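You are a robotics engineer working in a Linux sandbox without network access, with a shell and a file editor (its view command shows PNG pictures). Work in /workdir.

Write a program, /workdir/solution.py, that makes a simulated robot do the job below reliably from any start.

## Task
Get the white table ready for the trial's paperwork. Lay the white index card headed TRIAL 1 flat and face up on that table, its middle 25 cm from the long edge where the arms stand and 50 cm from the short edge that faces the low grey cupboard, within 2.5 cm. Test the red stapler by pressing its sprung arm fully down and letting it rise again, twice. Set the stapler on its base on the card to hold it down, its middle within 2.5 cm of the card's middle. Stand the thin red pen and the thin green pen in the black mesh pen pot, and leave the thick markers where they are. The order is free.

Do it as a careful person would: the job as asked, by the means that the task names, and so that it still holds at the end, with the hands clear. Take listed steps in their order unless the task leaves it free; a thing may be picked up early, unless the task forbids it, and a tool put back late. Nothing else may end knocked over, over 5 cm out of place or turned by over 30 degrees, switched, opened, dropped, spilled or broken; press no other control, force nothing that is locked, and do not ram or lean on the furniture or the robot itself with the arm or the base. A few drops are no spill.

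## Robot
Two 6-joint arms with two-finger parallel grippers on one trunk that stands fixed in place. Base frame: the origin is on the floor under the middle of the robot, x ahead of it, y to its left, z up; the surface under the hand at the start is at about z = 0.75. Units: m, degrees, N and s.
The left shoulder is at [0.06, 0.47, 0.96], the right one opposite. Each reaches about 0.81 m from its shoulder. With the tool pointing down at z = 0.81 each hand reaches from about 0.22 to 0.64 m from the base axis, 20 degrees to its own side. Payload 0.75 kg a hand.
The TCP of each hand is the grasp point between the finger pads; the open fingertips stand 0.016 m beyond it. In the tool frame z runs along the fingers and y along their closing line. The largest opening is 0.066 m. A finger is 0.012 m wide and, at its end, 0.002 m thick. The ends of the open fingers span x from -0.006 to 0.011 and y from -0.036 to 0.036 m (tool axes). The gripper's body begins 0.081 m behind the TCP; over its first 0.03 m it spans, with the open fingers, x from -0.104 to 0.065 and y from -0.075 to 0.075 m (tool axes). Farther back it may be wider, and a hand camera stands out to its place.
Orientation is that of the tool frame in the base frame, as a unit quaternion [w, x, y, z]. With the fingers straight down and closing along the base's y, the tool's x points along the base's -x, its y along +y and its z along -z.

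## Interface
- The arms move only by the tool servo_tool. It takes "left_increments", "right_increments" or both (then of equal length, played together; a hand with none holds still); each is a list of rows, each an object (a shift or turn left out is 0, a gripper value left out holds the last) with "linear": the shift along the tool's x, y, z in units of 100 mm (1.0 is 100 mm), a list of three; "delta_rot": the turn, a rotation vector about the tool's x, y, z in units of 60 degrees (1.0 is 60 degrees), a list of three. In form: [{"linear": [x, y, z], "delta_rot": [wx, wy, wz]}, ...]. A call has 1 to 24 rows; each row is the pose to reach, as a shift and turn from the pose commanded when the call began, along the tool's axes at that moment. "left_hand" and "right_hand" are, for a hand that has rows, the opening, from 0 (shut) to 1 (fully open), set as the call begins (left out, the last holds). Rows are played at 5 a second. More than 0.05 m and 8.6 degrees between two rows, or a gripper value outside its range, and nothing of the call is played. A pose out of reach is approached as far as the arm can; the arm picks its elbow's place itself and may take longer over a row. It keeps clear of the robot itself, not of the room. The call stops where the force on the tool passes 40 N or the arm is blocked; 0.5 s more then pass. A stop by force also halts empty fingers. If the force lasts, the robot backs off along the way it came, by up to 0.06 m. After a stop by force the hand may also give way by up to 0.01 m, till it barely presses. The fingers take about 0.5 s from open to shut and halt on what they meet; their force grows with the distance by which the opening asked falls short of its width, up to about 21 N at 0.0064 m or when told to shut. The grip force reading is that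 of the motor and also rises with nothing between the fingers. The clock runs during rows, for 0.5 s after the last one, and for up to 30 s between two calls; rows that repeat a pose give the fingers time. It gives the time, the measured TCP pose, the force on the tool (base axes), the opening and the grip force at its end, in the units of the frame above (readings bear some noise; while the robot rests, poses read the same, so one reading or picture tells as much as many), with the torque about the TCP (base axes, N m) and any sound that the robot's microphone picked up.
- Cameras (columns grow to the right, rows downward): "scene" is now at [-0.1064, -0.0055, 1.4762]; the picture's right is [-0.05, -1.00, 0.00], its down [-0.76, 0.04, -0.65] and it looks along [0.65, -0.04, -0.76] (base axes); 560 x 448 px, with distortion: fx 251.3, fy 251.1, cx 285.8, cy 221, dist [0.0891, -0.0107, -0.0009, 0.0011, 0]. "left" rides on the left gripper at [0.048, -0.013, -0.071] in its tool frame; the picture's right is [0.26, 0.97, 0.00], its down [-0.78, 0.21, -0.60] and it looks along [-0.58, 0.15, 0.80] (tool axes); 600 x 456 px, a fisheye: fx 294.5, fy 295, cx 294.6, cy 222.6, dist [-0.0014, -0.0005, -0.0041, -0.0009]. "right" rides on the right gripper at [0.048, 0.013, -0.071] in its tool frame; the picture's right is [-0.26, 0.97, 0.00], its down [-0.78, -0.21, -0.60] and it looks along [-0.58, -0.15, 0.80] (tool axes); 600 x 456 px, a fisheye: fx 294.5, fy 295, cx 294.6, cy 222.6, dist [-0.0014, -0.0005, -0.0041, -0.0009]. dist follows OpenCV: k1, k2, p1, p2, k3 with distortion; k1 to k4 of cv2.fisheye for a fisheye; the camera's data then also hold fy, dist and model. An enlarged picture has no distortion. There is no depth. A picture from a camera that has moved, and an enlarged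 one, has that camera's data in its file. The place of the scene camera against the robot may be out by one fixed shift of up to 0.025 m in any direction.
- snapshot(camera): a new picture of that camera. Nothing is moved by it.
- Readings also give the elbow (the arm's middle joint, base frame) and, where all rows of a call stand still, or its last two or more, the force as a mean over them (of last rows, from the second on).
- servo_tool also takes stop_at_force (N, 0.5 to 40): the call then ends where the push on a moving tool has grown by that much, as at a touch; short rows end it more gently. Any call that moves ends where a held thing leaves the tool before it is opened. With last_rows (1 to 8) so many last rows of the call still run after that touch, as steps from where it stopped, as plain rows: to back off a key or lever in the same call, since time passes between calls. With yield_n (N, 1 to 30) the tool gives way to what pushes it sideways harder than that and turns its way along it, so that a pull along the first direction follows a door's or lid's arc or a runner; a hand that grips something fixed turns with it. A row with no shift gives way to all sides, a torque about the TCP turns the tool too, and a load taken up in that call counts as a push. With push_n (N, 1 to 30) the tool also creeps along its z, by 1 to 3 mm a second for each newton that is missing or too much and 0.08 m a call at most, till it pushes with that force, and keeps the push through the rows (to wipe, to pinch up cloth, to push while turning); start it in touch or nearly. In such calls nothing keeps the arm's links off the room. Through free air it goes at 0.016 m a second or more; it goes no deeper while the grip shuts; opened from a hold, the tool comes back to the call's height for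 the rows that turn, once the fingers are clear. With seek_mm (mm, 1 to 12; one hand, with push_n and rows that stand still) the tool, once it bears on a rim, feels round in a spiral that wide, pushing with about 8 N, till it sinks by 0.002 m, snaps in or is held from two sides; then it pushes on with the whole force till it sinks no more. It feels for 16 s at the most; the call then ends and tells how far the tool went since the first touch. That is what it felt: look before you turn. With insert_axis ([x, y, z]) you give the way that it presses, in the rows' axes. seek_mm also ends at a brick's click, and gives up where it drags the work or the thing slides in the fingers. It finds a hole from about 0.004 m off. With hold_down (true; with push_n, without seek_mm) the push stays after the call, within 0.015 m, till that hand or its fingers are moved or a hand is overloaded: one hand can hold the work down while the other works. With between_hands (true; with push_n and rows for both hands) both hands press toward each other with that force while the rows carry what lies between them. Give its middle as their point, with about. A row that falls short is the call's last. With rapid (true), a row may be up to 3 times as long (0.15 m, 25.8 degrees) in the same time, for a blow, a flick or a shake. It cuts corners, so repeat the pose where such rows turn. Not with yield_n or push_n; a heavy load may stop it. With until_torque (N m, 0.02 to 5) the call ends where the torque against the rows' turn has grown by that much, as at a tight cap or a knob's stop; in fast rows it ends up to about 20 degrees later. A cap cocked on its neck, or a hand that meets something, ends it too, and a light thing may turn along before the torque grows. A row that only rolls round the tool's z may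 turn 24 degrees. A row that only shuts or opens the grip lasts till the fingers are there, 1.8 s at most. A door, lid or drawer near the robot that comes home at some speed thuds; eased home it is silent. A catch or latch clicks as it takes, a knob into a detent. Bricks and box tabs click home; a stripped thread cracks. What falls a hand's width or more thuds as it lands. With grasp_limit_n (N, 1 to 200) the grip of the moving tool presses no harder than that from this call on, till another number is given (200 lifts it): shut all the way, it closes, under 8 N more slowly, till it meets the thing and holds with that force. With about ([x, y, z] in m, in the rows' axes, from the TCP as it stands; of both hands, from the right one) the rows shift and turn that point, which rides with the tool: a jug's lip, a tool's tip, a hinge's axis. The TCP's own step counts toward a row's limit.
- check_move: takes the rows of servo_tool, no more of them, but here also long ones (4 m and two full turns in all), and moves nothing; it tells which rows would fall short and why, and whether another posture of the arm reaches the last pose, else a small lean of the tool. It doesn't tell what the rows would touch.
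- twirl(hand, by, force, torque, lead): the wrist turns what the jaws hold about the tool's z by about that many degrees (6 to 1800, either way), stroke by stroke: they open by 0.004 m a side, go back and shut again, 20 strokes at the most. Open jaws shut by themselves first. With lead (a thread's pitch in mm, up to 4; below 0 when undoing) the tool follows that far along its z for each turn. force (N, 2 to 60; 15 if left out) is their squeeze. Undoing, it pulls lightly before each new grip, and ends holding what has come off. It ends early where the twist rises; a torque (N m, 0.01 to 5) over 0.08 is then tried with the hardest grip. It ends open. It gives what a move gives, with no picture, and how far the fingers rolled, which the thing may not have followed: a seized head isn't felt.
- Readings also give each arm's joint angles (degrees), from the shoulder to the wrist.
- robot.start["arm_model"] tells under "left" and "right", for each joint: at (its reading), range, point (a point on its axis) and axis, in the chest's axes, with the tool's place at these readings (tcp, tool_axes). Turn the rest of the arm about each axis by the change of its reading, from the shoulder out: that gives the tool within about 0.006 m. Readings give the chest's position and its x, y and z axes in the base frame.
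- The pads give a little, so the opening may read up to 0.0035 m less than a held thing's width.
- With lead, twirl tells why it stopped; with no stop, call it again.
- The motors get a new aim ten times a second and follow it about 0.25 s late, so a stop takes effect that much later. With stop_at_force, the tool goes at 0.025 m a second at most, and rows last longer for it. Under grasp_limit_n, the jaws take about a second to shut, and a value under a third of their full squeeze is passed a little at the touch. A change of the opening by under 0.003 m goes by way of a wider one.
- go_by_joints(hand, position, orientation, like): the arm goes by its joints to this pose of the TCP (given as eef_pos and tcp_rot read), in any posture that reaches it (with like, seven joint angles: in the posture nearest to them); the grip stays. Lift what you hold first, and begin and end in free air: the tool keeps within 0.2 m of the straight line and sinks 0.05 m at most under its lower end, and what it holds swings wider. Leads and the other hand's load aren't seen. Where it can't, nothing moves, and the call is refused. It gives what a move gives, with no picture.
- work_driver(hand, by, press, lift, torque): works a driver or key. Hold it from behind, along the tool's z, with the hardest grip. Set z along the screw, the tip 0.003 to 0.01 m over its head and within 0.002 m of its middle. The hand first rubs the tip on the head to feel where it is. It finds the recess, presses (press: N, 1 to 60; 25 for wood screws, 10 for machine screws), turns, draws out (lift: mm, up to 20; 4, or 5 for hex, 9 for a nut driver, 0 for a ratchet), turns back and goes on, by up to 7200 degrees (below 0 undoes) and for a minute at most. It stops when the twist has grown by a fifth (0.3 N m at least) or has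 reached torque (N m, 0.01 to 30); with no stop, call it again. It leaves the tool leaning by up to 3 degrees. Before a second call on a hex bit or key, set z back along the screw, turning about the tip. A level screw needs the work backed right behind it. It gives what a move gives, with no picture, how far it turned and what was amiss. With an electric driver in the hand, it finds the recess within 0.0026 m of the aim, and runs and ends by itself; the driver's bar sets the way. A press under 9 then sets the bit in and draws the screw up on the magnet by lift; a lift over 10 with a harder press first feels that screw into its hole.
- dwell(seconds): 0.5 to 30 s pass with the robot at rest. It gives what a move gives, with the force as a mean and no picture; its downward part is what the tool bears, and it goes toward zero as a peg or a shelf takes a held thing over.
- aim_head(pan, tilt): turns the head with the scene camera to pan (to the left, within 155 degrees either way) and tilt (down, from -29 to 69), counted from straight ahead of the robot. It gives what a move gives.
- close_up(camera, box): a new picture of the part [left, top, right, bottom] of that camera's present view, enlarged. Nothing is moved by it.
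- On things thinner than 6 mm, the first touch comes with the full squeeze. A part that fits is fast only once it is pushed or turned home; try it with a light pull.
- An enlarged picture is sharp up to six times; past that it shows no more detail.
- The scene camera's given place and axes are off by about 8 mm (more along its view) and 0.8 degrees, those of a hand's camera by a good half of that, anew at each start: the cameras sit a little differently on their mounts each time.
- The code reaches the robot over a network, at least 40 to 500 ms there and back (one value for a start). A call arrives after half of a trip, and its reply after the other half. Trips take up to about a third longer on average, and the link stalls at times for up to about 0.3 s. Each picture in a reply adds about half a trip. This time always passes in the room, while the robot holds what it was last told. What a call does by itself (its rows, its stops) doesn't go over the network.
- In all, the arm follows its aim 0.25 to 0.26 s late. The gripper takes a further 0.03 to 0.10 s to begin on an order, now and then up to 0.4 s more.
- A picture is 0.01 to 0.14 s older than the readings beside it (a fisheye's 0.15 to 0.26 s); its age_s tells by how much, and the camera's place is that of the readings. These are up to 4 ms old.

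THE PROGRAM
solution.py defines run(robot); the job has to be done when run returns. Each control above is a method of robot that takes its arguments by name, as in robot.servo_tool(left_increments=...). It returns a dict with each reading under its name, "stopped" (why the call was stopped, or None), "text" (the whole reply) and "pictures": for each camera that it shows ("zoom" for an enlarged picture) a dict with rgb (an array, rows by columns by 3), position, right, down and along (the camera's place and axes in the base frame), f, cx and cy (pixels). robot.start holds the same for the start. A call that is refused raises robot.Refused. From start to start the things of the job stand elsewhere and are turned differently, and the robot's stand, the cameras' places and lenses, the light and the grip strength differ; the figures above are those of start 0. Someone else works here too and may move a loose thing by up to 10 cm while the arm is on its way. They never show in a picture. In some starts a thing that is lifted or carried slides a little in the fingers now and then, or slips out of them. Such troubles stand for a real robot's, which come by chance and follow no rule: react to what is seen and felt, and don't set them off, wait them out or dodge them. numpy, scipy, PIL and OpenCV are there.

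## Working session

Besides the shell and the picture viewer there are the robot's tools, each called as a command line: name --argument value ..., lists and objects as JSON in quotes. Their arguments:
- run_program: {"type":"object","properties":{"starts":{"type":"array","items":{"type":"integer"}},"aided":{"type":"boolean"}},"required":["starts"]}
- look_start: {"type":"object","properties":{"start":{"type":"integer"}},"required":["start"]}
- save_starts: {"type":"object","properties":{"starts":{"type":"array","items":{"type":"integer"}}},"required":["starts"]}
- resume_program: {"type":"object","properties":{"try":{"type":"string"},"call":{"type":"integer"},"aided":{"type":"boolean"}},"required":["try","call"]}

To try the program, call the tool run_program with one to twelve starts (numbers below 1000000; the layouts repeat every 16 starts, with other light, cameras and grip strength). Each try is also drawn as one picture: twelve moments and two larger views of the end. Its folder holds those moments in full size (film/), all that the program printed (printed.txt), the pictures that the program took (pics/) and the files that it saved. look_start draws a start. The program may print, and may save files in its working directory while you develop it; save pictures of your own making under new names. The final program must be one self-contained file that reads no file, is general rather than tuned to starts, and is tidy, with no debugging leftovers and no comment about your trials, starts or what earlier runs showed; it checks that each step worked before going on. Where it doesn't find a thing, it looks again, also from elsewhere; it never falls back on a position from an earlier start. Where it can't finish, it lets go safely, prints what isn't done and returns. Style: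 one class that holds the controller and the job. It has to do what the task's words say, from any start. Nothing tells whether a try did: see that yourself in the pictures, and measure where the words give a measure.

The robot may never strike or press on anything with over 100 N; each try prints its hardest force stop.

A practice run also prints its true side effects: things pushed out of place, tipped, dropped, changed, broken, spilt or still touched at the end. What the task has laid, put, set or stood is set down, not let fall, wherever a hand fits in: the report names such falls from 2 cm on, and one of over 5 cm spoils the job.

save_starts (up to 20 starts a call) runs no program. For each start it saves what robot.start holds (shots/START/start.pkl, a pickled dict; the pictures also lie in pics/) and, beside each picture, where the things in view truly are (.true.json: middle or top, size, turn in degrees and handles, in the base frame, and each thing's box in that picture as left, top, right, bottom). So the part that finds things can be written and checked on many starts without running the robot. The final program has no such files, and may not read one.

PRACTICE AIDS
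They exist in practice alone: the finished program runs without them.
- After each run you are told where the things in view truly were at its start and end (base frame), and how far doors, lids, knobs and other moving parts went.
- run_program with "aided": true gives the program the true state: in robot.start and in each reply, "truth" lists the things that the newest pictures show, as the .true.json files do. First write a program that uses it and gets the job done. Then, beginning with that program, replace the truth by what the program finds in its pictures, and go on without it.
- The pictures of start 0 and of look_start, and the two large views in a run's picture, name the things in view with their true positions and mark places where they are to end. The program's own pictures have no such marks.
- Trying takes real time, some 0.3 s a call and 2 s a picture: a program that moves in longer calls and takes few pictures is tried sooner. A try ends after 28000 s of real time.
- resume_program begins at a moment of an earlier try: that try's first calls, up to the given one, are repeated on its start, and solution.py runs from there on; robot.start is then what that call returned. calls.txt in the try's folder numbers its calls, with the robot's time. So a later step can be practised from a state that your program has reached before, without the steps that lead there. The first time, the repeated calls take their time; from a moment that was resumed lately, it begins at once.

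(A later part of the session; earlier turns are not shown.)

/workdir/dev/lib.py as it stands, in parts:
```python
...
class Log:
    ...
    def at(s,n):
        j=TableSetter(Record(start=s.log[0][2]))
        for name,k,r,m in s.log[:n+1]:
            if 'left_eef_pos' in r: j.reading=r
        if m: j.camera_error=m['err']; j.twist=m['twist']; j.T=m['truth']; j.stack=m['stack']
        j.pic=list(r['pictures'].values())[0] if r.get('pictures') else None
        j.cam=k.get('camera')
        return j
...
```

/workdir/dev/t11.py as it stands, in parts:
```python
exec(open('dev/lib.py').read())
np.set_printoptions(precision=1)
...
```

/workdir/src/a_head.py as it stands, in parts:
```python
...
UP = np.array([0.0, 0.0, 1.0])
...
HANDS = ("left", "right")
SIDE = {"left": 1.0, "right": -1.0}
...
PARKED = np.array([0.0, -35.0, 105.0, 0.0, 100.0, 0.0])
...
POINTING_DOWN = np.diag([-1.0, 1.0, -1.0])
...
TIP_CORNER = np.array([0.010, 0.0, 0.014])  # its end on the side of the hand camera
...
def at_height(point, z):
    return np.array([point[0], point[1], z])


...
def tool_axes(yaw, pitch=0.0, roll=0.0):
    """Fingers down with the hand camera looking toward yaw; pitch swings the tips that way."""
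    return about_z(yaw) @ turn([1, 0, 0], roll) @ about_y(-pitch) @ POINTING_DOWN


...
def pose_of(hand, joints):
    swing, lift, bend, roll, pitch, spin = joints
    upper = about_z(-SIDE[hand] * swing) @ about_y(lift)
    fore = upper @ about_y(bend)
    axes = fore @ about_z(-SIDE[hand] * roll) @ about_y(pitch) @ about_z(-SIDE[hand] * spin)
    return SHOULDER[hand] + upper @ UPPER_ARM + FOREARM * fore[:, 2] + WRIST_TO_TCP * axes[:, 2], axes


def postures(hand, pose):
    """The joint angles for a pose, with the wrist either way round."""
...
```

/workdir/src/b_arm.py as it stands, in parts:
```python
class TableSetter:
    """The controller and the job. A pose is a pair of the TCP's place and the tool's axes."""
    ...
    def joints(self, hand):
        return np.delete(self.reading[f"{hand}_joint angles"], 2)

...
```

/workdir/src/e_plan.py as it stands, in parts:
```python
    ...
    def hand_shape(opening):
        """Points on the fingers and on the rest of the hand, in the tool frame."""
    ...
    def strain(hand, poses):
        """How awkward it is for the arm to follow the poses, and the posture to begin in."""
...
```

```bash
cd /workdir && cat > dev/t12.py <<'EOF'
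exec(open('dev/lib.py').read())
np.set_printoptions(precision=1)
eye=np.array([-.106,0,1.476])
def calpose(h,x,y,az,lean,z=.95):
    p=np.array([x,y*SIDE[h],z]); zt=tool_axes(az*SIDE[h],lean)[:,2]; s=(p-eye)/np.linalg.norm(p-eye)
    yy=np.cross(s,zt); yy/=np.linalg.norm(yy); ax=np.c_[np.cross(yy,zt),yy,zt]
    st,q=TableSetter.strain(h,[(p,ax)])
    return st,q,np.degrees(np.arccos(s@zt))
def tip(h,q,x):
    k=6+9*HANDS.index(h); p,a=pose_of(h,q+x[k:k+6]); return p+a@TIP_CORNER+x[k+6:k+9]
def obs(h,q,x):
    t0=tip(h,q,x*0); s=(t0-eye)/np.linalg.norm(t0-eye); u=np.cross(s,UP); u/=np.linalg.norm(u); v=np.cross(s,u)
    d=Rotation.from_rotvec(-x[3:6]).apply(tip(h,q,x)-eye-x[:3]); return np.array([d@u,d@v])
def rel(h,q,x):
    t0=tip(h,q,x*0); d=Rotation.from_rotvec(x[3:6]).apply(at_height(t0,.75)-eye); e=eye+x[:3]; g=e+d*(.75-e[2])/d[2]
    return tip(h,q,x)-at_height(g,t0[2])
def jac(f): return np.array([(f(np.eye(24)[i]*1e-5)-f(np.zeros(24)))/1e-5 for i in range(24)]).T
sig=np.r_[[.014]*3,[.009]*3,np.tile([1,.8,.8,3,2,3,.007,.005,.003],2)]
I0=np.diag(1/sig**2)
for h in HANDS:
    for x,y in((.3,.25),(.45,.1)):
        q=postures(h,(np.array([x,y*SIDE[h],.85]),POINTING_DOWN))[0]; J=jac(lambda v:tip(h,q,v))/np.array([[.007],[.007],[.004]]); I0+=J.T@J
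tasks=[]
for h,x,y,z,yaw,pitch in(('left',.5,.15,.76,-30,20),('left',.28,-.1,.76,-70,30),('left',.57,.16,.87,-30,80),('left',.57,.3,.87,100,-50),('left',.41,.42,.87,60,-48),('right',.3,-.28,.76,30,0),('right',.5,-.12,.8,10,20),('right',.45,0,.78,30,25)):
    q=TableSetter.strain(h,[(np.array([x,y,z]),tool_axes(yaw,pitch))])[1]; tasks.append(jac(lambda v:rel(h,q,v)))
Tk=np.vstack(tasks)
def info(c):
    J=np.vstack([jac(lambda v:obs(h,calpose(h,*c)[1],v)) for h in HANDS])/.0012; return J.T@J
def err(I): return np.sqrt(np.diag(Tk@np.linalg.inv(I)@Tk.T))*1000
C=[c for c in product((.25,.33,.42,.5),(0,.1,.2,.3),range(-180,180,30),(0,30,55,80)) if (c[3] or c[2]==0) and calpose('left',*c)[0]<2.2 and 45<calpose('left',*c)[2]<92]
Is={c:info(c) for c in C}; I=I0.copy(); print(len(C),err(I))
for k in range(10):
    c=min(C,key=lambda c:(err(I+Is[c])**2).sum()); I+=Is[c]; C.remove(c); print(c,*calpose('left',*c)[1:],'\n     ',err(I))
EOF
python3 dev/t12.py
cat > dev/t13.py <<'EOF'
exec(open('dev/lib.py').read())
np.set_printoptions(precision=1)
for s,off,sh in((3,[-1.3,.6,-.9,4.5,-2.1,.2],[-10.9,3.6,2.8]),(10,[.2,.7,-.3,-.6,1.1,0],[2.1,-.5,2.9])):
  L=Log(f'008_start{s}'); h='left'
  for n,(name,k,r,m) in enumerate(L.log[:62]):
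    if name=='dwell':
        j=L.at(n); p,a=pose_of(h,j.joints(h)+off); print(s,n,r['time'],r[h+'_grip_width'],(j.T['red']['centre']-p-np.array(sh)/1000)@a*1000,-a[2])
for d in('007_start0','007_start3'):
    L=Log(d); print([L.log[n][2]['pictures']['scene']['position'] for n in(4,8)])
EOF
python3 dev/t13.py; grep -h 'left the\|leaves\|slip' runs/008_start*/out.txt | cut -c1-400
```

```text
176 [21.9 17.6  3.6 19.2 16.8  4.3 24.5 21.   6.4 24.3 19.4  6.3 21.6 19.7  5.5 18.9 17.7  2.2 21.8 17.5  3.8 21.1 17.2  4.2]
(0.42, 0.2, -120, 30) [24.1 21.3 87.1 30.7 77.  46.6] 72.0474625376606 
      [ 5.1  4.1  3.5  6.8  5.5  4.3  5.3 10.6  6.3  4.3  5.7  5.4  4.5  4.7  5.2  6.1  4.1  2.1  5.9  4.3  3.7  6.1  5.1  4.2]
(0.33, 0.3, 0, 80) [  66.7    0.8  155.3 -107.6   71.6  -57.2] 45.74531263623426 
      [3.3 3.  3.  6.1 4.  3.3 4.2 4.5 3.5 4.3 3.6 3.5 4.3 4.2 2.8 3.2 3.3 2.1 3.5 3.1 3.1 4.4 3.6 3.4]
(0.5, 0, -60, 80) [ 41.3  34.8  93.8 144.7  33.2 -21.2] 60.94247514552792 
      [3.1 2.2 2.7 3.6 2.  3.  3.7 2.7 3.3 4.  3.3 2.5 3.6 3.5 2.1 2.6 1.8 2.  3.2 2.2 2.8 3.4 2.  3. ]
(0.5, 0.3, 90, 30) [ 31.5  34.8  64.6 -25.4  96.6  31.9] 45.02265494703699 
      [2.5 1.7 2.5 3.4 1.9 2.7 3.5 2.3 2.9 3.4 2.5 2.4 3.  2.9 2.  2.2 1.6 2.  2.6 1.7 2.5 2.9 1.7 2.7]
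(0.25, 0, 0, 80) [ 90.8  37.2  89.3 -81.5  84.7 -53.9] 45.90961913107631 
      [2.5 1.6 2.4 2.4 1.5 2.7 3.4 2.2 2.9 3.1 2.1 2.3 2.4 2.3 2.  1.9 1.6 1.9 2.6 1.6 2.5 2.6 1.5 2.7]
(0.25, 0.3, -90, 55) [  1.9 -17.6 149.3  63.4  66.3  24.1] 85.43099469312305 
      [2.3 1.6 2.3 2.1 1.4 2.5 3.  1.9 2.7 2.9 2.  2.2 2.2 2.  1.9 1.9 1.6 1.9 2.4 1.5 2.3 2.3 1.5 2.5]
(0.5, 0, -60, 55) [42.5 32.1 81.  48.1 19.3 59.4] 46.74165099135141 
      [2.3 1.4 2.2 1.9 1.2 2.4 3.  1.9 2.4 2.9 1.9 2.2 2.2 2.  1.9 1.8 1.4 1.8 2.3 1.3 2.2 2.2 1.2 2.3]
(0.5, 0.3, -60, 80) [ -0.1  19.9 122.4 108.3  64.  -16.7] 81.00949243074953 
      [2.2 1.3 2.1 1.9 1.2 2.3 2.8 1.6 2.4 2.7 1.7 2.1 2.1 1.8 1.9 1.8 1.4 1.8 2.3 1.3 2.2 2.1 1.2 2.3]
(0.5, 0.3, 90, 55) [ 37.2  46.3  55.1 -44.7 111.8   9.6] 50.28061602546797 
      [2.1 1.3 2.1 1.9 1.1 2.3 2.7 1.6 2.4 2.6 1.6 2.1 2.  1.8 1.9 1.7 1.3 1.8 2.2 1.2 2.2 2.1 1.1 2.3]
(0.25, 0.3, 0, 80) [ 92.2  -1.1 158.3 -84.   81.7 -56.4] 51.0131033274208 
      [2.1 1.2 2.1 1.8 1.1 2.2 2.7 1.6 2.3 2.6 1.6 2.1 2.  1.7 1.9 1.6 1.2 1.8 2.1 1.2 2.1 2.  1.1 2.2]
3 18 29.4 0.0088 [ 7.4  1.7 12.5] [0.2 0.1 1. ]
3 20 34.7 0.0088 [ 9.9  0.  10.8] [ 0.9 -0.2  0.5]
3 22 38.8 0.0088 [ 7.9  0.9 13.7] [0.  0.1 1. ]
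3 24 42.8 0.0088 [ 7.  -0.5 10.7] [-0.3 -0.6  0.7]
3 26 46.0 0.0088 [ 9.7 -0.1 12.4] [ 0.2 -0.5  0.8]
3 28 48.8 0.0088 [ 8.1  0.5 14.3] [ 0.1 -0.1  1. ]
3 30 53.1 0.0088 [ 9.7  2.1 12.2] [0.9 0.2 0.4]
3 32 57.0 0.0088 [ 8.   1.9 15.3] [-0.  0.  1.]
3 34 61.0 0.0088 [ 9.7  2.4 12.6] [0.  0.9 0.5]
3 36 64.3 0.0088 [ 8.1  2.3 13.2] [-0.1  0.7  0.7]
3 38 67.4 0.0088 [ 8.6  1.4 12. ] [0.7 0.2 0.6]
3 40 70.2 0.0088 [ 9.2  1.3 14. ] [0.4 0.4 0.8]
3 42 73.2 0.0088 [11.4 -0.2 14.3] [ 0.4 -0.1  0.9]
3 44 76.3 0.0088 [ 9.3 -1.5 13.1] [-0.3 -0.6  0.8]
3 46 79.6 0.0088 [ 9.  -1.  14.8] [-0.3 -0.3  0.9]
3 48 83.3 0.0088 [10.8  2.2 15.4] [0.6 0.5 0.6]
3 50 87.3 0.0088 [11.4 -0.3 14.1] [ 0.7 -0.5  0.5]
3 52 90.4 0.0088 [ 9.6  1.1 16.3] [0.4 0.1 0.9]
3 54 94.1 0.0088 [14.3  0.1 14.5] [ 0.8 -0.4  0.5]
3 56 97.9 0.0088 [ 9.6  3.6 15.2] [0.2 0.9 0.5]
3 58 102.1 0.0088 [12.9 -0.4 18.4] [ 0.5 -0.3  0.8]
3 61 108.1 0.0 [-177.   -87.7  257.2] [-0.2  0.2  1. ]
10 16 28.6 0.0086 [ 0.8  0.9 11. ] [0.3 0.1 1. ]
10 18 34.0 0.0086 [ 1.1  1.4 12.2] [ 0.8 -0.1  0.6]
10 20 38.3 0.0086 [ 1.7  2.  14.2] [-0. -0.  1.]
10 22 42.6 0.0086 [ 2.3  1.1 13. ] [-0.4 -0.5  0.7]
10 24 46.0 0.0086 [ 2.4  2.  11.7] [ 0.1 -0.5  0.9]
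10 26 49.0 0.0086 [ 0.5  2.3 13.5] [-0.  -0.1  1. ]
10 28 53.5 0.0086 [ 3.4  1.2 11.8] [0.9 0.1 0.4]
10 30 57.5 0.0086 [ 3.3  0.9 15.2] [ 0.1 -0.1  1. ]
10 32 61.8 0.0086 [ 3.1  1.1 12.5] [0.  0.8 0.5]
10 34 65.3 0.0086 [ 3.4  0.7 12.4] [-0.   0.6  0.8]
10 36 68.6 0.0086 [ 2.7  1.6 12.9] [0.7 0.2 0.7]
10 38 71.6 0.0086 [ 2.  -0.1 13.4] [0.3 0.3 0.9]
10 40 74.8 0.0086 [ 5.4  1.1 16.9] [ 0.3 -0.1  1. ]
10 42 78.1 0.0086 [ 3.5  1.7 13.6] [-0.4 -0.5  0.8]
10 44 81.7 0.0086 [ 2.9  2.4 16.6] [-0.4 -0.2  0.9]
10 46 85.6 0.0086 [ 3.1  1.4 16.7] [0.6 0.4 0.7]
10 48 89.9 0.0086 [ 3.3  1.3 14.8] [ 0.7 -0.6  0.5]
10 51 95.7 0.0 [323.  -86.   36.8] [ 0.7 -0.4  0.5]
10 53 99.3 0.0 [194.5 222.1 134.7] [0.2 0.8 0.5]
10 55 103.7 0.0 [  24.3 -219.8  253.3] [ 0.5 -0.4  0.8]
10 57 108.1 0.0 [  48.4 -172.5  303.6] [-0. -0.  1.]
10 59 114.0 0.0 [-40.6   4.  248.2] [-0.   0.2  1. ]
10 61 119.9 0.0 [ -44.7 -248.5  183.1] [-0.4 -0.3  0.9]
[array([-0.2,  0.1,  1.5]), array([-0.1,  0. ,  1.5])]
[array([-0.2,  0.1,  1.5]), array([-0.1,  0. ,  1.5])]
   #49 92s swing l tips [404.1 247.1 980.3] F [-8.8, 7.1, -2.4] w 0.0 q [ 32  -3 110   2  50  -4] stopped (left hand): the held thing left the tool; the commanded pose is now the measured one heard: thud
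! swing the left arm was stopped: stopped (left hand): the held thing left the tool; the commanded pose is now the measured one
   #59 104s swing l tips [ 337.   274.5 1055.3] F [8.1, -7.0, 5.2] w 0.0 q [ 44 -20 113 -16  63  -2] stopped (left hand): the held thing left the tool; the commanded pose is now the measured one heard: thud
! swing the left arm was stopped: stopped (left hand): the held thing left the tool; the commanded pose is now the measured one
```

```bash
cd /workdir && python3 - <<'EOF'
s=open('dev/t12.py').read()
s=s.replace("z=.95):\n    p=","z=.95):\n    z=.94+.0013*lean; p=")
s=s.replace("and 45<calpose('left',*c)[2]<92]","and 50<calpose('left',*c)[2]<95 and abs(calpose('left',*c)[1][3])<100 and calpose('left',*c)[1][2]<145]")
s=s.replace("range(10):","range(8):")
s+='''
LIST=[(.25,.3,-90,55),(.42,.2,-120,30),(.5,.1,-60,80),(.5,.0,-60,55),(.5,.3,120,30),(.36,.05,0,0),(.25,.0,0,80),(.27,.25,0,80)]
I=I0.copy(); prev=PARKED; shape=TableSetter.hand_shape(0)
for c in LIST:
    st,q,an=calpose('left',*c)
    if q is None: print('no',c); continue
    I+=info(c); P=np.array([(lambda p:p[0]+shape@p[1].T)(pose_of('left',k)) for k in np.linspace(prev,q,20)]); prev=q
    print(c,round(st,1),q,round(an),'minz',P[...,2].min().round(3),'maxx',P[...,0].max().round(3))
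print(err(I))
'''
open('dev/t12.py','w').write(s)
EOF
python3 dev/t12.py; python3 - <<'EOF'
exec(open('/workdir/dev/lib.py').read())
for d in('007_start0','007_start3'):
    L=Log(d); print([L.log[n][2]['pictures']['scene']['position'] for n in(4,8)])
EOF
sed -n '/> press_stapler/,$p' runs/007_start3/out.txt | grep -v ' pic \|find [gr]\|find pot' | cut -c1-130
```

```text
114 [21.9 17.6  3.6 19.2 16.8  4.3 24.5 21.   6.4 24.3 19.4  6.3 21.6 19.7  5.5 18.9 17.7  2.2 21.8 17.5  3.8 21.1 17.2  4.2]
(0.42, 0.2, -120, 30) [24.1 19.8 83.8 30.2 81.2 48.5] 73.57350304167969 
      [ 5.3  4.1  3.5  7.   5.5  4.3  5.5 10.6  6.3  4.5  5.8  5.5  4.6  5.   5.2  6.2  4.2  2.1  6.   4.3  3.7  6.2  5.1  4.2]
(0.5, 0.3, -60, 80) [ -0.1   7.  117.9  99.3  59.8  -3. ] 81.57589982962934 
      [3.8 3.4 3.1 6.3 4.8 3.6 4.5 4.7 4.2 4.4 3.4 3.4 4.3 4.6 3.1 3.7 3.8 2.1 4.  3.6 3.3 4.9 4.2 3.6]
(0.25, 0.3, -90, 55) [  1.9 -26.5 142.   58.3  74.2  36.9] 88.19794904426692 
      [3.5 2.9 2.7 3.5 3.6 3.2 3.6 3.4 3.6 4.  3.4 2.9 3.6 3.8 2.6 3.3 3.4 2.  3.6 2.9 2.8 3.6 3.  3.1]
(0.5, 0.3, 0, 0) [21.1 24.7 78.4  0.  76.9 47.5] 51.59705446527989 
      [2.7 2.3 2.6 3.1 3.4 2.9 3.3 3.1 3.1 3.3 2.5 2.8 2.9 2.7 2.4 2.5 3.3 2.  2.8 2.3 2.6 3.  2.5 2.8]
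(0.42, 0, -60, 80) [ 48.9  16.  104.7 -28.9 -23.2 154.8] 60.61147833359417 
      [2.6 1.9 2.3 2.8 1.9 2.6 3.  2.5 2.9 2.9 2.3 2.5 2.4 2.1 2.2 2.4 2.4 1.9 2.7 1.8 2.4 2.8 1.8 2.6]
(0.25, 0.3, 150, 30) [ 38.5   2.4 108.1   4.3  99.2  56.7] 58.94823555670678 
      [2.4 1.8 2.3 2.5 1.8 2.5 2.9 2.4 2.8 2.9 2.2 2.4 2.3 2.1 2.1 2.  2.  1.9 2.4 1.7 2.3 2.5 1.7 2.5]
(0.25, 0.1, -180, 55) [ 46.3  33.7  66.   41.9 117.5  63.2] 92.43184697950763 
      [2.4 1.7 2.2 2.2 1.7 2.4 2.9 2.1 2.7 2.8 1.9 2.2 2.2 1.9 2.  2.  1.9 1.9 2.4 1.6 2.3 2.4 1.6 2.4]
(0.25, 0, -60, 80) [ 73.    2.4 124.1  27.2 -29.  120.1] 63.438607325045005 
      [2.3 1.6 2.2 2.2 1.5 2.4 2.7 2.1 2.5 2.6 1.9 2.2 2.  1.9 2.  1.9 1.8 1.8 2.3 1.6 2.2 2.3 1.5 2.4]
(0.25, 0.3, -90, 55) 0.5 [  1.9 -26.5 142.   58.3  74.2  36.9] 88 minz 0.971 maxx 0.367
(0.42, 0.2, -120, 30) 0.4 [24.1 19.8 83.8 30.2 81.2 48.5] 74 minz 0.966 maxx 0.553
(0.5, 0.1, -60, 80) 0.6 [ 30.3  15.7 105.3 120.8  34.6  -7.5] 67 minz 0.966 maxx 0.553
(0.5, 0.0, -60, 55) 0.5 [42.5 28.2 75.3 33.3 26.6 70.8] 48 minz 0.972 maxx 0.56
(0.5, 0.3, 120, 30) 3.4 [ 27.6  44.8  41.1 -17.8 118.8  29.5] 61 minz 0.93 maxx 0.633
(0.36, 0.05, 0, 0) 0.4 [54.5 34.3 62.4  0.  83.4 60.6] 41 minz 0.926 maxx 0.633
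(0.25, 0.0, 0, 80) 0.7 [ 90.8  28.2  84.9 -80.5  86.8 -67.1] 41 minz 0.92 maxx 0.467
(0.27, 0.25, 0, 80) 0.9 [ 86.5 -13.9 142.4 -84.3  81.1 -87. ] 45 minz 0.954 maxx 0.286
[2.3 1.7 2.1 2.  1.5 2.4 2.9 2.4 2.5 2.8 2.  2.1 2.2 2.1 2.  2.1 1.8 1.8 2.3 1.6 2.2 2.2 1.5 2.4]
[array([-0.161,  0.1  ,  1.49 ]), array([-0.11 ,  0.   ,  1.472])]
[array([-0.161,  0.1  ,  1.49 ]), array([-0.11 ,  0.   ,  1.471])]
> press_stapler
> approach {hand=right opening=0.010 cost=0.153 joints=[30.811 30.138 65.567  0.    84.295 30.536]} stapler
   #215 286s swing r tips [ 481.6 -216.5  940.2] F [-15.6, -9.7, -2.9] w 0.0357 q [30 30 67  0 84 30] 
   #216 288s move r tips [ 482.4 -214.7  854.9] F [2.7, 0.8, 5.4] w 0.066 q  
        move err [-2.6 -1.1 -1.1] lag [-0.1  1.2  1.  -0.1 -0.1  0.4]
   find stapler glance eye 1.48 {at=[ 0.502 -0.214  0.75 ] yaw=0.691 score=0.893} ERR [-0.3  0. ] 1
   find stapler confirm eye 0.94 {at=[ 0.5   -0.217  0.75 ] yaw=1.234 score=0.938} ERR [-2.4 -3.3] 1
   #219 290s move r tips [ 456.1 -218.   827.4] F [17.3, 10.0, -6.0] w 0.0099 q  
        move err [-6.3 -4.  -8.8] lag [-0.1  2.4  1.  -0.1 -0.1  0.3]
   #220 292s move r tips [ 462.6 -213.2  817.1] F [3.1, 1.9, 5.7] w 0.0099 q  
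        move err [-0.4  0.6 -0.9] lag [-0.1  2.4  1.  -0.1  0.2 -0. ]
> feel_down right 0.776 0.008 5.000
   #221 293s nudge r tips [ 461.9 -213.7  813. ] F [1.9, 1.1, 5.6] w 0.0099 q  
   #222 294s nudge r tips [ 461.9 -213.5  810.6] F [2.3, 1.5, 5.0] w 0.0099 q  
   #223 295s nudge r tips [ 461.7 -213.4  808.5] F [1.5, 0.9, 6.8] w 0.0099 q  
        ~ arm 1.1
   #224 296s nudge r tips [ 461.6 -213.   806.2] F [0.9, 0.0, 8.6] w 0.0099 q  
        ~ arm 2.6
   #225 297s nudge r tips [ 461.4 -212.4  804.4] F [0.3, 1.0, 8.5] w 0.0099 q  
        ~ arm 3.8
   #226 298s nudge r tips [ 460.8 -212.5  801.4] F [-1.4, -1.0, 10.0] w 0.0099 q  
        ~ arm 5.9
   #227 300s nudge r tips [ 460.7 -212.3  799.2] F [-0.7, 1.5, 10.2] w 0.0099 q  
        ~ arm 7.1
   #228 301s nudge r tips [ 460.  -212.5  795.9] F [-5.7, -1.4, 10.7] w 0.0099 q   heard: thud
        ~ arm 9.0
   #229 302s nudge r tips [ 460.3 -212.3  795.8] F [-5.4, -1.6, 15.5] w 0.0099 q  
   #230 303s nudge r tips [ 461.  -211.8  795.7] F [-1.8, -0.3, 22.7] w 0.0099 q  
   #231 304s nudge r tips [ 461.3 -211.6  795.7] F [-3.6, -1.2, 24.2] w 0.0099 q  
< feel_down True 0.0s
   #232 307s move r tips [ 452.8 -218.1  855.4] F [-0.1, 0.4, -8.6] w 0.0099 q  
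        ~ arm -0.0
        move err [-9.6 -4.1 -0.8] lag [-0.1  2.4  1.1 -0.1  0.2 -0. ]
   #233 308s move r tips [ 460.5 -213.1  833.1] F [2.4, 1.5, 6.4] w 0.0099 q  
        move err [-2.5  0.6 -2.9] lag [-0.1  2.4  1.1 -0.1  0.3  0.3]
   #234 309s move r tips [ 460.8 -213.8  819.1] F [-2.1, -0.1, 5.3] w 0.0099 q  
        move err [-2.1 -0.1  1.1] lag [-0.   2.4  1.1 -0.1  0.2  0.4]
> feel_down right 0.776 0.008 5.000
   #235 311s nudge r tips [ 461.  -213.9  816.4] F [-0.3, -0.2, 4.7] w 0.0099 q  
   #236 312s nudge r tips [ 461.2 -213.4  814.1] F [2.8, 2.9, 6.2] w 0.0099 q  
   #237 313s nudge r tips [ 461.7 -213.3  811. ] F [1.5, 1.7, 5.0] w 0.0099 q  
   #238 314s nudge r tips [ 461.5 -213.2  809.4] F [-0.4, 0.2, 6.7] w 0.0099 q  
        ~ arm 0.7
   #239 315s nudge r tips [ 461.9 -213.1  806.1] F [-2.1, -0.3, 8.0] w 0.0099 q  
        ~ arm 2.6
   #240 316s nudge r tips [ 461.5 -212.8  804.5] F [0.7, 1.4, 8.3] w 0.0099 q  
        ~ arm 3.8
   #241 318s nudge r tips [ 460.9 -212.5  801.7] F [1.6, 0.1, 9.7] w 0.0099 q  
        ~ arm 5.3
   #242 319s nudge r tips [ 460.8 -212.7  799.6] F [-2.3, -0.6, 9.8] w 0.0095 q  
        ~ arm 6.8
   #243 320s nudge r tips [ 460.4 -212.5  796.4] F [-0.4, 0.9, 10.9] w 0.0095 q  
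        ~ arm 8.5
   #244 321s nudge r tips [ 460.3 -212.2  795.9] F [-6.3, -2.8, 12.9] w 0.0095 q  
        ~ arm 9.0
        ~ stapler [0.504, -0.213, 0.766] 0.0 tilt 0 [0.75, 0.782]
   #245 322s nudge r tips [ 460.5 -212.   795.8] F [-5.0, -2.9, 17.4] w 0.0095 q  
   #246 323s nudge r tips [ 460.9 -211.8  795.7] F [-7.2, -5.3, 21.5] w 0.0095 q  
< feel_down True 0.0s
   #247 326s move r tips [ 452.4 -217.8  857.4] F [0.4, 1.3, -9.3] w 0.0099 q  
        ~ arm -0.0
        move err [-9.9 -3.7  1.1] lag [ 0.1  2.5  0.8 -0.1  0.2  0.4]
> survey
   #248 327s move r tips [ 444.8 -224.3  947.6] F [0.3, -0.2, -7.7] w 0.0099 q  
        move err [-7.  -6.1  1.1] lag [ 0.1  2.6  0.5 -0.1  0.2  0.4]
   #249 329s swing r tips [ 254.6 -469.7 1128.7] F [9.0, 0.4, 6.7] w 0.0099 q [  0 -34 105   0 100   0] 
   find stapler survey eye 1.48 {at=[ 0.505 -0.213  0.75 ] yaw=0.230 score=0.914} ERR [1.  0.3] 0
   find card survey eye 1.48 {at=[0.277 0.143 0.75 ] yaw=-0.800 score=1.125} ERR [-3.1  2.8] -91
> slide_card
> approach {hand=left opening=0.040 cost=0.420 joints=[ 55.564  -4.845 116.073   1.101  56.811  -4.942]} card
   #254 336s swing l tips [257.9 179.  945.1] F [-0.4, 2.5, 4.4] w 0.0299 q [ 54  -5 116   1  57  -5] 
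   #255 338s move l tips [255.2 178.2 825.5] F [-0.2, -1.1, 6.9] w 0.066 q  
        move err [-2.   1.1  2.5] lag [-0.1  0.9  0.6  0.1 -0.7  0.3]
   find card glance eye 1.48 {at=[0.277 0.142 0.75 ] yaw=0.000 score=0.836} ERR [-3.  2.] -90
   find card confirm eye 0.9 {at=[0.278 0.154 0.75 ] yaw=-9.600 score=1.114} ERR [-1.6 14.2] -100
   #258 342s move l tips [275.9 145.1 787. ] F [-7.4, 7.8, 5.5] w 0.0398 q  
        move err [-1.   2.2 -6. ] lag [-0.1  0.9  0.7  0.1  0.2  0.3]
   #259 344s move l tips [278.  143.2 775.4] F [1.4, -2.5, 6.2] w 0.0398 q  
        move err [1.1 0.3 2.4] lag [-0.1  0.9  0.7  0.1 -0.1 -0. ]
> feel_down left 0.735
   #260 345s nudge l tips [278.4 143.4 771.9] F [-1.3, -0.3, 6.5] w 0.0398 q  
   #261 346s nudge l tips [278.3 143.6 768.8] F [-0.6, 0.5, 6.0] w 0.0398 q  
   #262 347s nudge l tips [278.3 143.8 765.9] F [1.4, -0.9, 6.9] w 0.0398 q  
   #263 348s nudge l tips [278.3 143.7 762.3] F [1.3, 2.2, 6.7] w 0.0398 q  
   #264 350s nudge l tips [278.1 143.9 759.4] F [-0.3, 1.0, 6.6] w 0.0398 q  
   #265 351s nudge l tips [277.9 143.8 756.1] F [1.0, 0.7, 5.7] w 0.0398 q  
   #266 352s nudge l tips [278.1 143.6 754.6] F [0.6, 1.4, 7.0] w 0.0398 q  
   #267 353s nudge l tips [279.2 142.3 754.1] F [-0.8, 0.5, 12.1] w 0.0398 q  
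   #268 354s nudge l tips [279.7 141.1 754. ] F [-2.8, 4.4, 18.3] w 0.0398 q  
        ~ card [0.282, 0.138, 0.751] 90.0 tilt 0 [0.75, 0.752]
< feel_down True 0.0s
   #269 356s nudge l tips [304.5 112.6 753.7] F [-9.9, 12.4, 17.0] w 0.0398 q  
        ~ card [0.307, 0.11, 0.751] 90.0 tilt 0 [0.75, 0.752]
   #270 358s nudge l tips [330.9  84.  753.7] F [-10.1, 11.4, 14.1] w 0.0398 q  
        ~ card [0.334, 0.081, 0.751] 89.0 tilt 0 [0.75, 0.752]
   #271 360s nudge l tips [357.4  54.4 753.8] F [-11.6, 12.7, 13.7] w 0.0398 q  
        ~ card [0.36, 0.052, 0.751] 89.0 tilt 0 [0.75, 0.752]
   #272 361s nudge l tips [383.7  26.4 753.5] F [-11.5, 14.8, 12.1] w 0.0398 q  
        ~ card [0.386, 0.025, 0.751] 89.0 tilt 0 [0.75, 0.752]
   #273 363s nudge l tips [409.5  -1.5 753.6] F [-14.5, 16.6, 12.1] w 0.0398 q  
        ~ card [0.412, -0.002, 0.751] 88.0 tilt 0 [0.75, 0.752]
   #275 366s move l tips [403.4   7.5 771.7] F [4.1, -5.8, -8.9] w 0.0398 q  
        ~ card [0.407, 0.004, 0.751] 88.0 tilt 0 [0.75, 0.752]
        move err [ -5.5   8.3 -22. ] lag [-0.1  3.   0.4  0.1 -0.1 -0. ]
> survey
   #276 368s move l tips [379.1  38.1 946.8] F [1.6, -1.5, -7.0] w 0.0398 q  
        move err [-8.8 10.1  1.2] lag [-0.1  2.6  0.5  0.1 -0.1 -0. ]
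   #277 370s swing l tips [ 254.7  469.3 1128.6] F [9.2, -1.2, 6.7] w 0.0398 q [ -1 -34 105   0 100   0] 
   find stapler survey eye 1.48 {at=[ 0.505 -0.213  0.75 ] yaw=0.198 score=0.915} ERR [0.9 0.3] 0
   find card survey eye 1.48 {at=[0.406 0.008 0.75 ] yaw=-1.200 score=1.117} ERR [-1.5  3.7] -89
> place_stapler ..
> approach {hand=right opening=0.066 cost=4.052 joints=[ 43.322  16.484  90.454 -23.019  63.598  50.196]} stapler
   #282 377s swing r tips [ 443.9 -207.1  940. ] F [-10.7, -9.0, -0.8] w 0.0099 q [ 42  16  91 -22  64  50] 
   #283 379s move r tips [ 443.4 -203.1  833.2] F [0.6, 0.7, 5.8] w 0.066 q  
        move err [-4.3 -0.  -2.8] lag [ 0.3  1.1  0.8  0.1 -0.   0.4]
   find stapler glance eye 1.48 None 
   find stapler confirm eye 0.89 {at=[ 0.509 -0.214  0.75 ] yaw=1.211 score=0.870} ERR [ 4.8 -0.7] 1
   #286 382s move r tips [ 503.3 -216.8  812.6] F [-13.3, -8.4, 2.7] w 0.066 q  
        move err [-1.4 -3.9 -3.4] lag [0.  1.1 0.9 0.1 0.3 0.4]
   #287 384s move r tips [ 505.5 -215.6  767.1] F [3.1, 1.9, 5.2] w 0.066 q  
        move err [ 0.7 -2.8  1.1] lag [ 0.   1.1  0.9 -0.   0.3  0. ]
   #288 385s grip r tips [ 505.1 -214.1  766. ] F [-4.9, -4.0, 2.7] w 0.0303 q  
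        ~ stapler [0.504, -0.216, 0.767] 0.0 tilt 3 [0.75, 0.784]
> carry {hand=right opening=0.066 cost=4.052 joints=[ 43.322  16.484  90.454 -23.019  63.598  50.196]}
   #289 387s move r tips [ 497.4 -219.6  766.6] F [11.0, 8.4, -11.6] w 0.0303 q  
        ~ stapler [0.497, -0.221, 0.767] 0.0 tilt 1 [0.75, 0.783]
        move err [ -7.2  -5.1 -19.5] lag [ 0.   3.   0.9 -0.   0.3 -0.1]
   #290 388s move r tips [ 495.2 -220.7  782. ] F [8.3, 6.4, -10.5] w 0.0303 q  
        ~ stapler [0.495, -0.223, 0.782] 0.0 tilt 1 [0.765, 0.799]
        move err [-9.3 -6.2 -4.1] lag [ 0.   3.   0.9 -0.   0.3 -0.1]
   #291 393s move r tips [402.4   2.4 780. ] F [-9.4, -17.6, 1.0] w 0.0303 q  
        ~ stapler [0.403, 0.0, 0.78] 40.0 tilt 2 [0.762, 0.799]
        move err [-3.  -4.9 -6. ] lag [ 0.   3.   1.3  0.   0.5 -0.1]
> set_down right .. 0.066
   #292 394s move r tips [402.3   4.7 776.9] F [-12.1, -17.3, 1.0] w 0.0303 q  
        ~ stapler [0.403, 0.002, 0.777] 40.0 tilt 2 [0.758, 0.796]
        move err [-3.  -2.6 -1.1] lag [ 0.   3.   0.8  0.   0.7 -0.1]
> feel_down right 0.768
   #293 395s nudge r tips [402.4   5.5 775.6] F [-4.2, -6.5, 2.2] w 0.0303 q  
   #294 396s nudge r tips [402.    4.8 771.7] F [-8.6, -12.8, 3.6] w 0.0303 q  
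        ~ stapler [0.403, 0.003, 0.772] 40.0 tilt 2 [0.754, 0.79]
   #295 397s nudge r tips [402.2   5.3 769.9] F [-6.7, -8.8, 3.3] w 0.0303 q  
        ~ stapler [0.403, 0.003, 0.77] 40.0 tilt 2 [0.752, 0.789]
   #296 399s nudge r tips [402.6   5.6 769.1] F [-7.9, -14.1, 4.5] w 0.0303 q  
   #297 400s nudge r tips [403.7   6.1 768.1] F [-7.9, -13.3, 6.7] w 0.0303 q  
   #298 401s nudge r tips [404.2   7.3 768.1] F [-7.1, -9.6, 8.7] w 0.0303 q  
        ~ stapler [0.404, 0.004, 0.769] 40.0 tilt 2 [0.752, 0.785]
< feel_down True 0.0s
   #299 404s grip r tips [404.3   7.6 768. ] F [4.7, 7.2, 0.4] w 0.066 q  
        ~ stapler [0.404, 0.005, 0.768] 40.0 tilt 0 [0.752, 0.784]
   #300 406s move r tips [399.8  -3.3 825.1] F [1.4, 1.7, -8.3] w 0.066 q  
        move err [ -4.1 -10.1  -2.9] lag [ 0.   3.   0.7  0.   0.7 -0.1]
> survey
   #301 408s move r tips [395.5 -14.1 946. ] F [0.4, -0.2, -8.0] w 0.066 q  
        move err [ -3.9 -10.    0.6] lag [ 0.   3.  -0.   0.   0.7 -0.1]
   #302 410s swing r tips [ 255.4 -469.5 1128.9] F [9.0, 0.5, 7.4] w 0.066 q [  0 -34 105   0 100   0] 
   find stapler survey eye 1.48 {at=[0.405 0.008 0.75 ] yaw=41.350 score=0.898} ERR [1.5 2.8] 1
   find card survey eye 1.48 None 
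Traceback (most recent call last):
  File "solution.py", line 1171, in run
    try: job.run()
         ~~~~~~~^^
  File "solution.py", line 1082, in run
    name, step = self.next_step()
                 ~~~~~~~~~~~~~~^^
  File "solution.py", line 1062, in next_step
    if apart(card.at, self.goal) > (0.018 if self.tries.get("place") else 0.01) and self.tries.get("card", 0) < 4:
             ^^^^^^^
AttributeError: 'NoneType' object has no attribute 'at'
cpu 37.042037444
```

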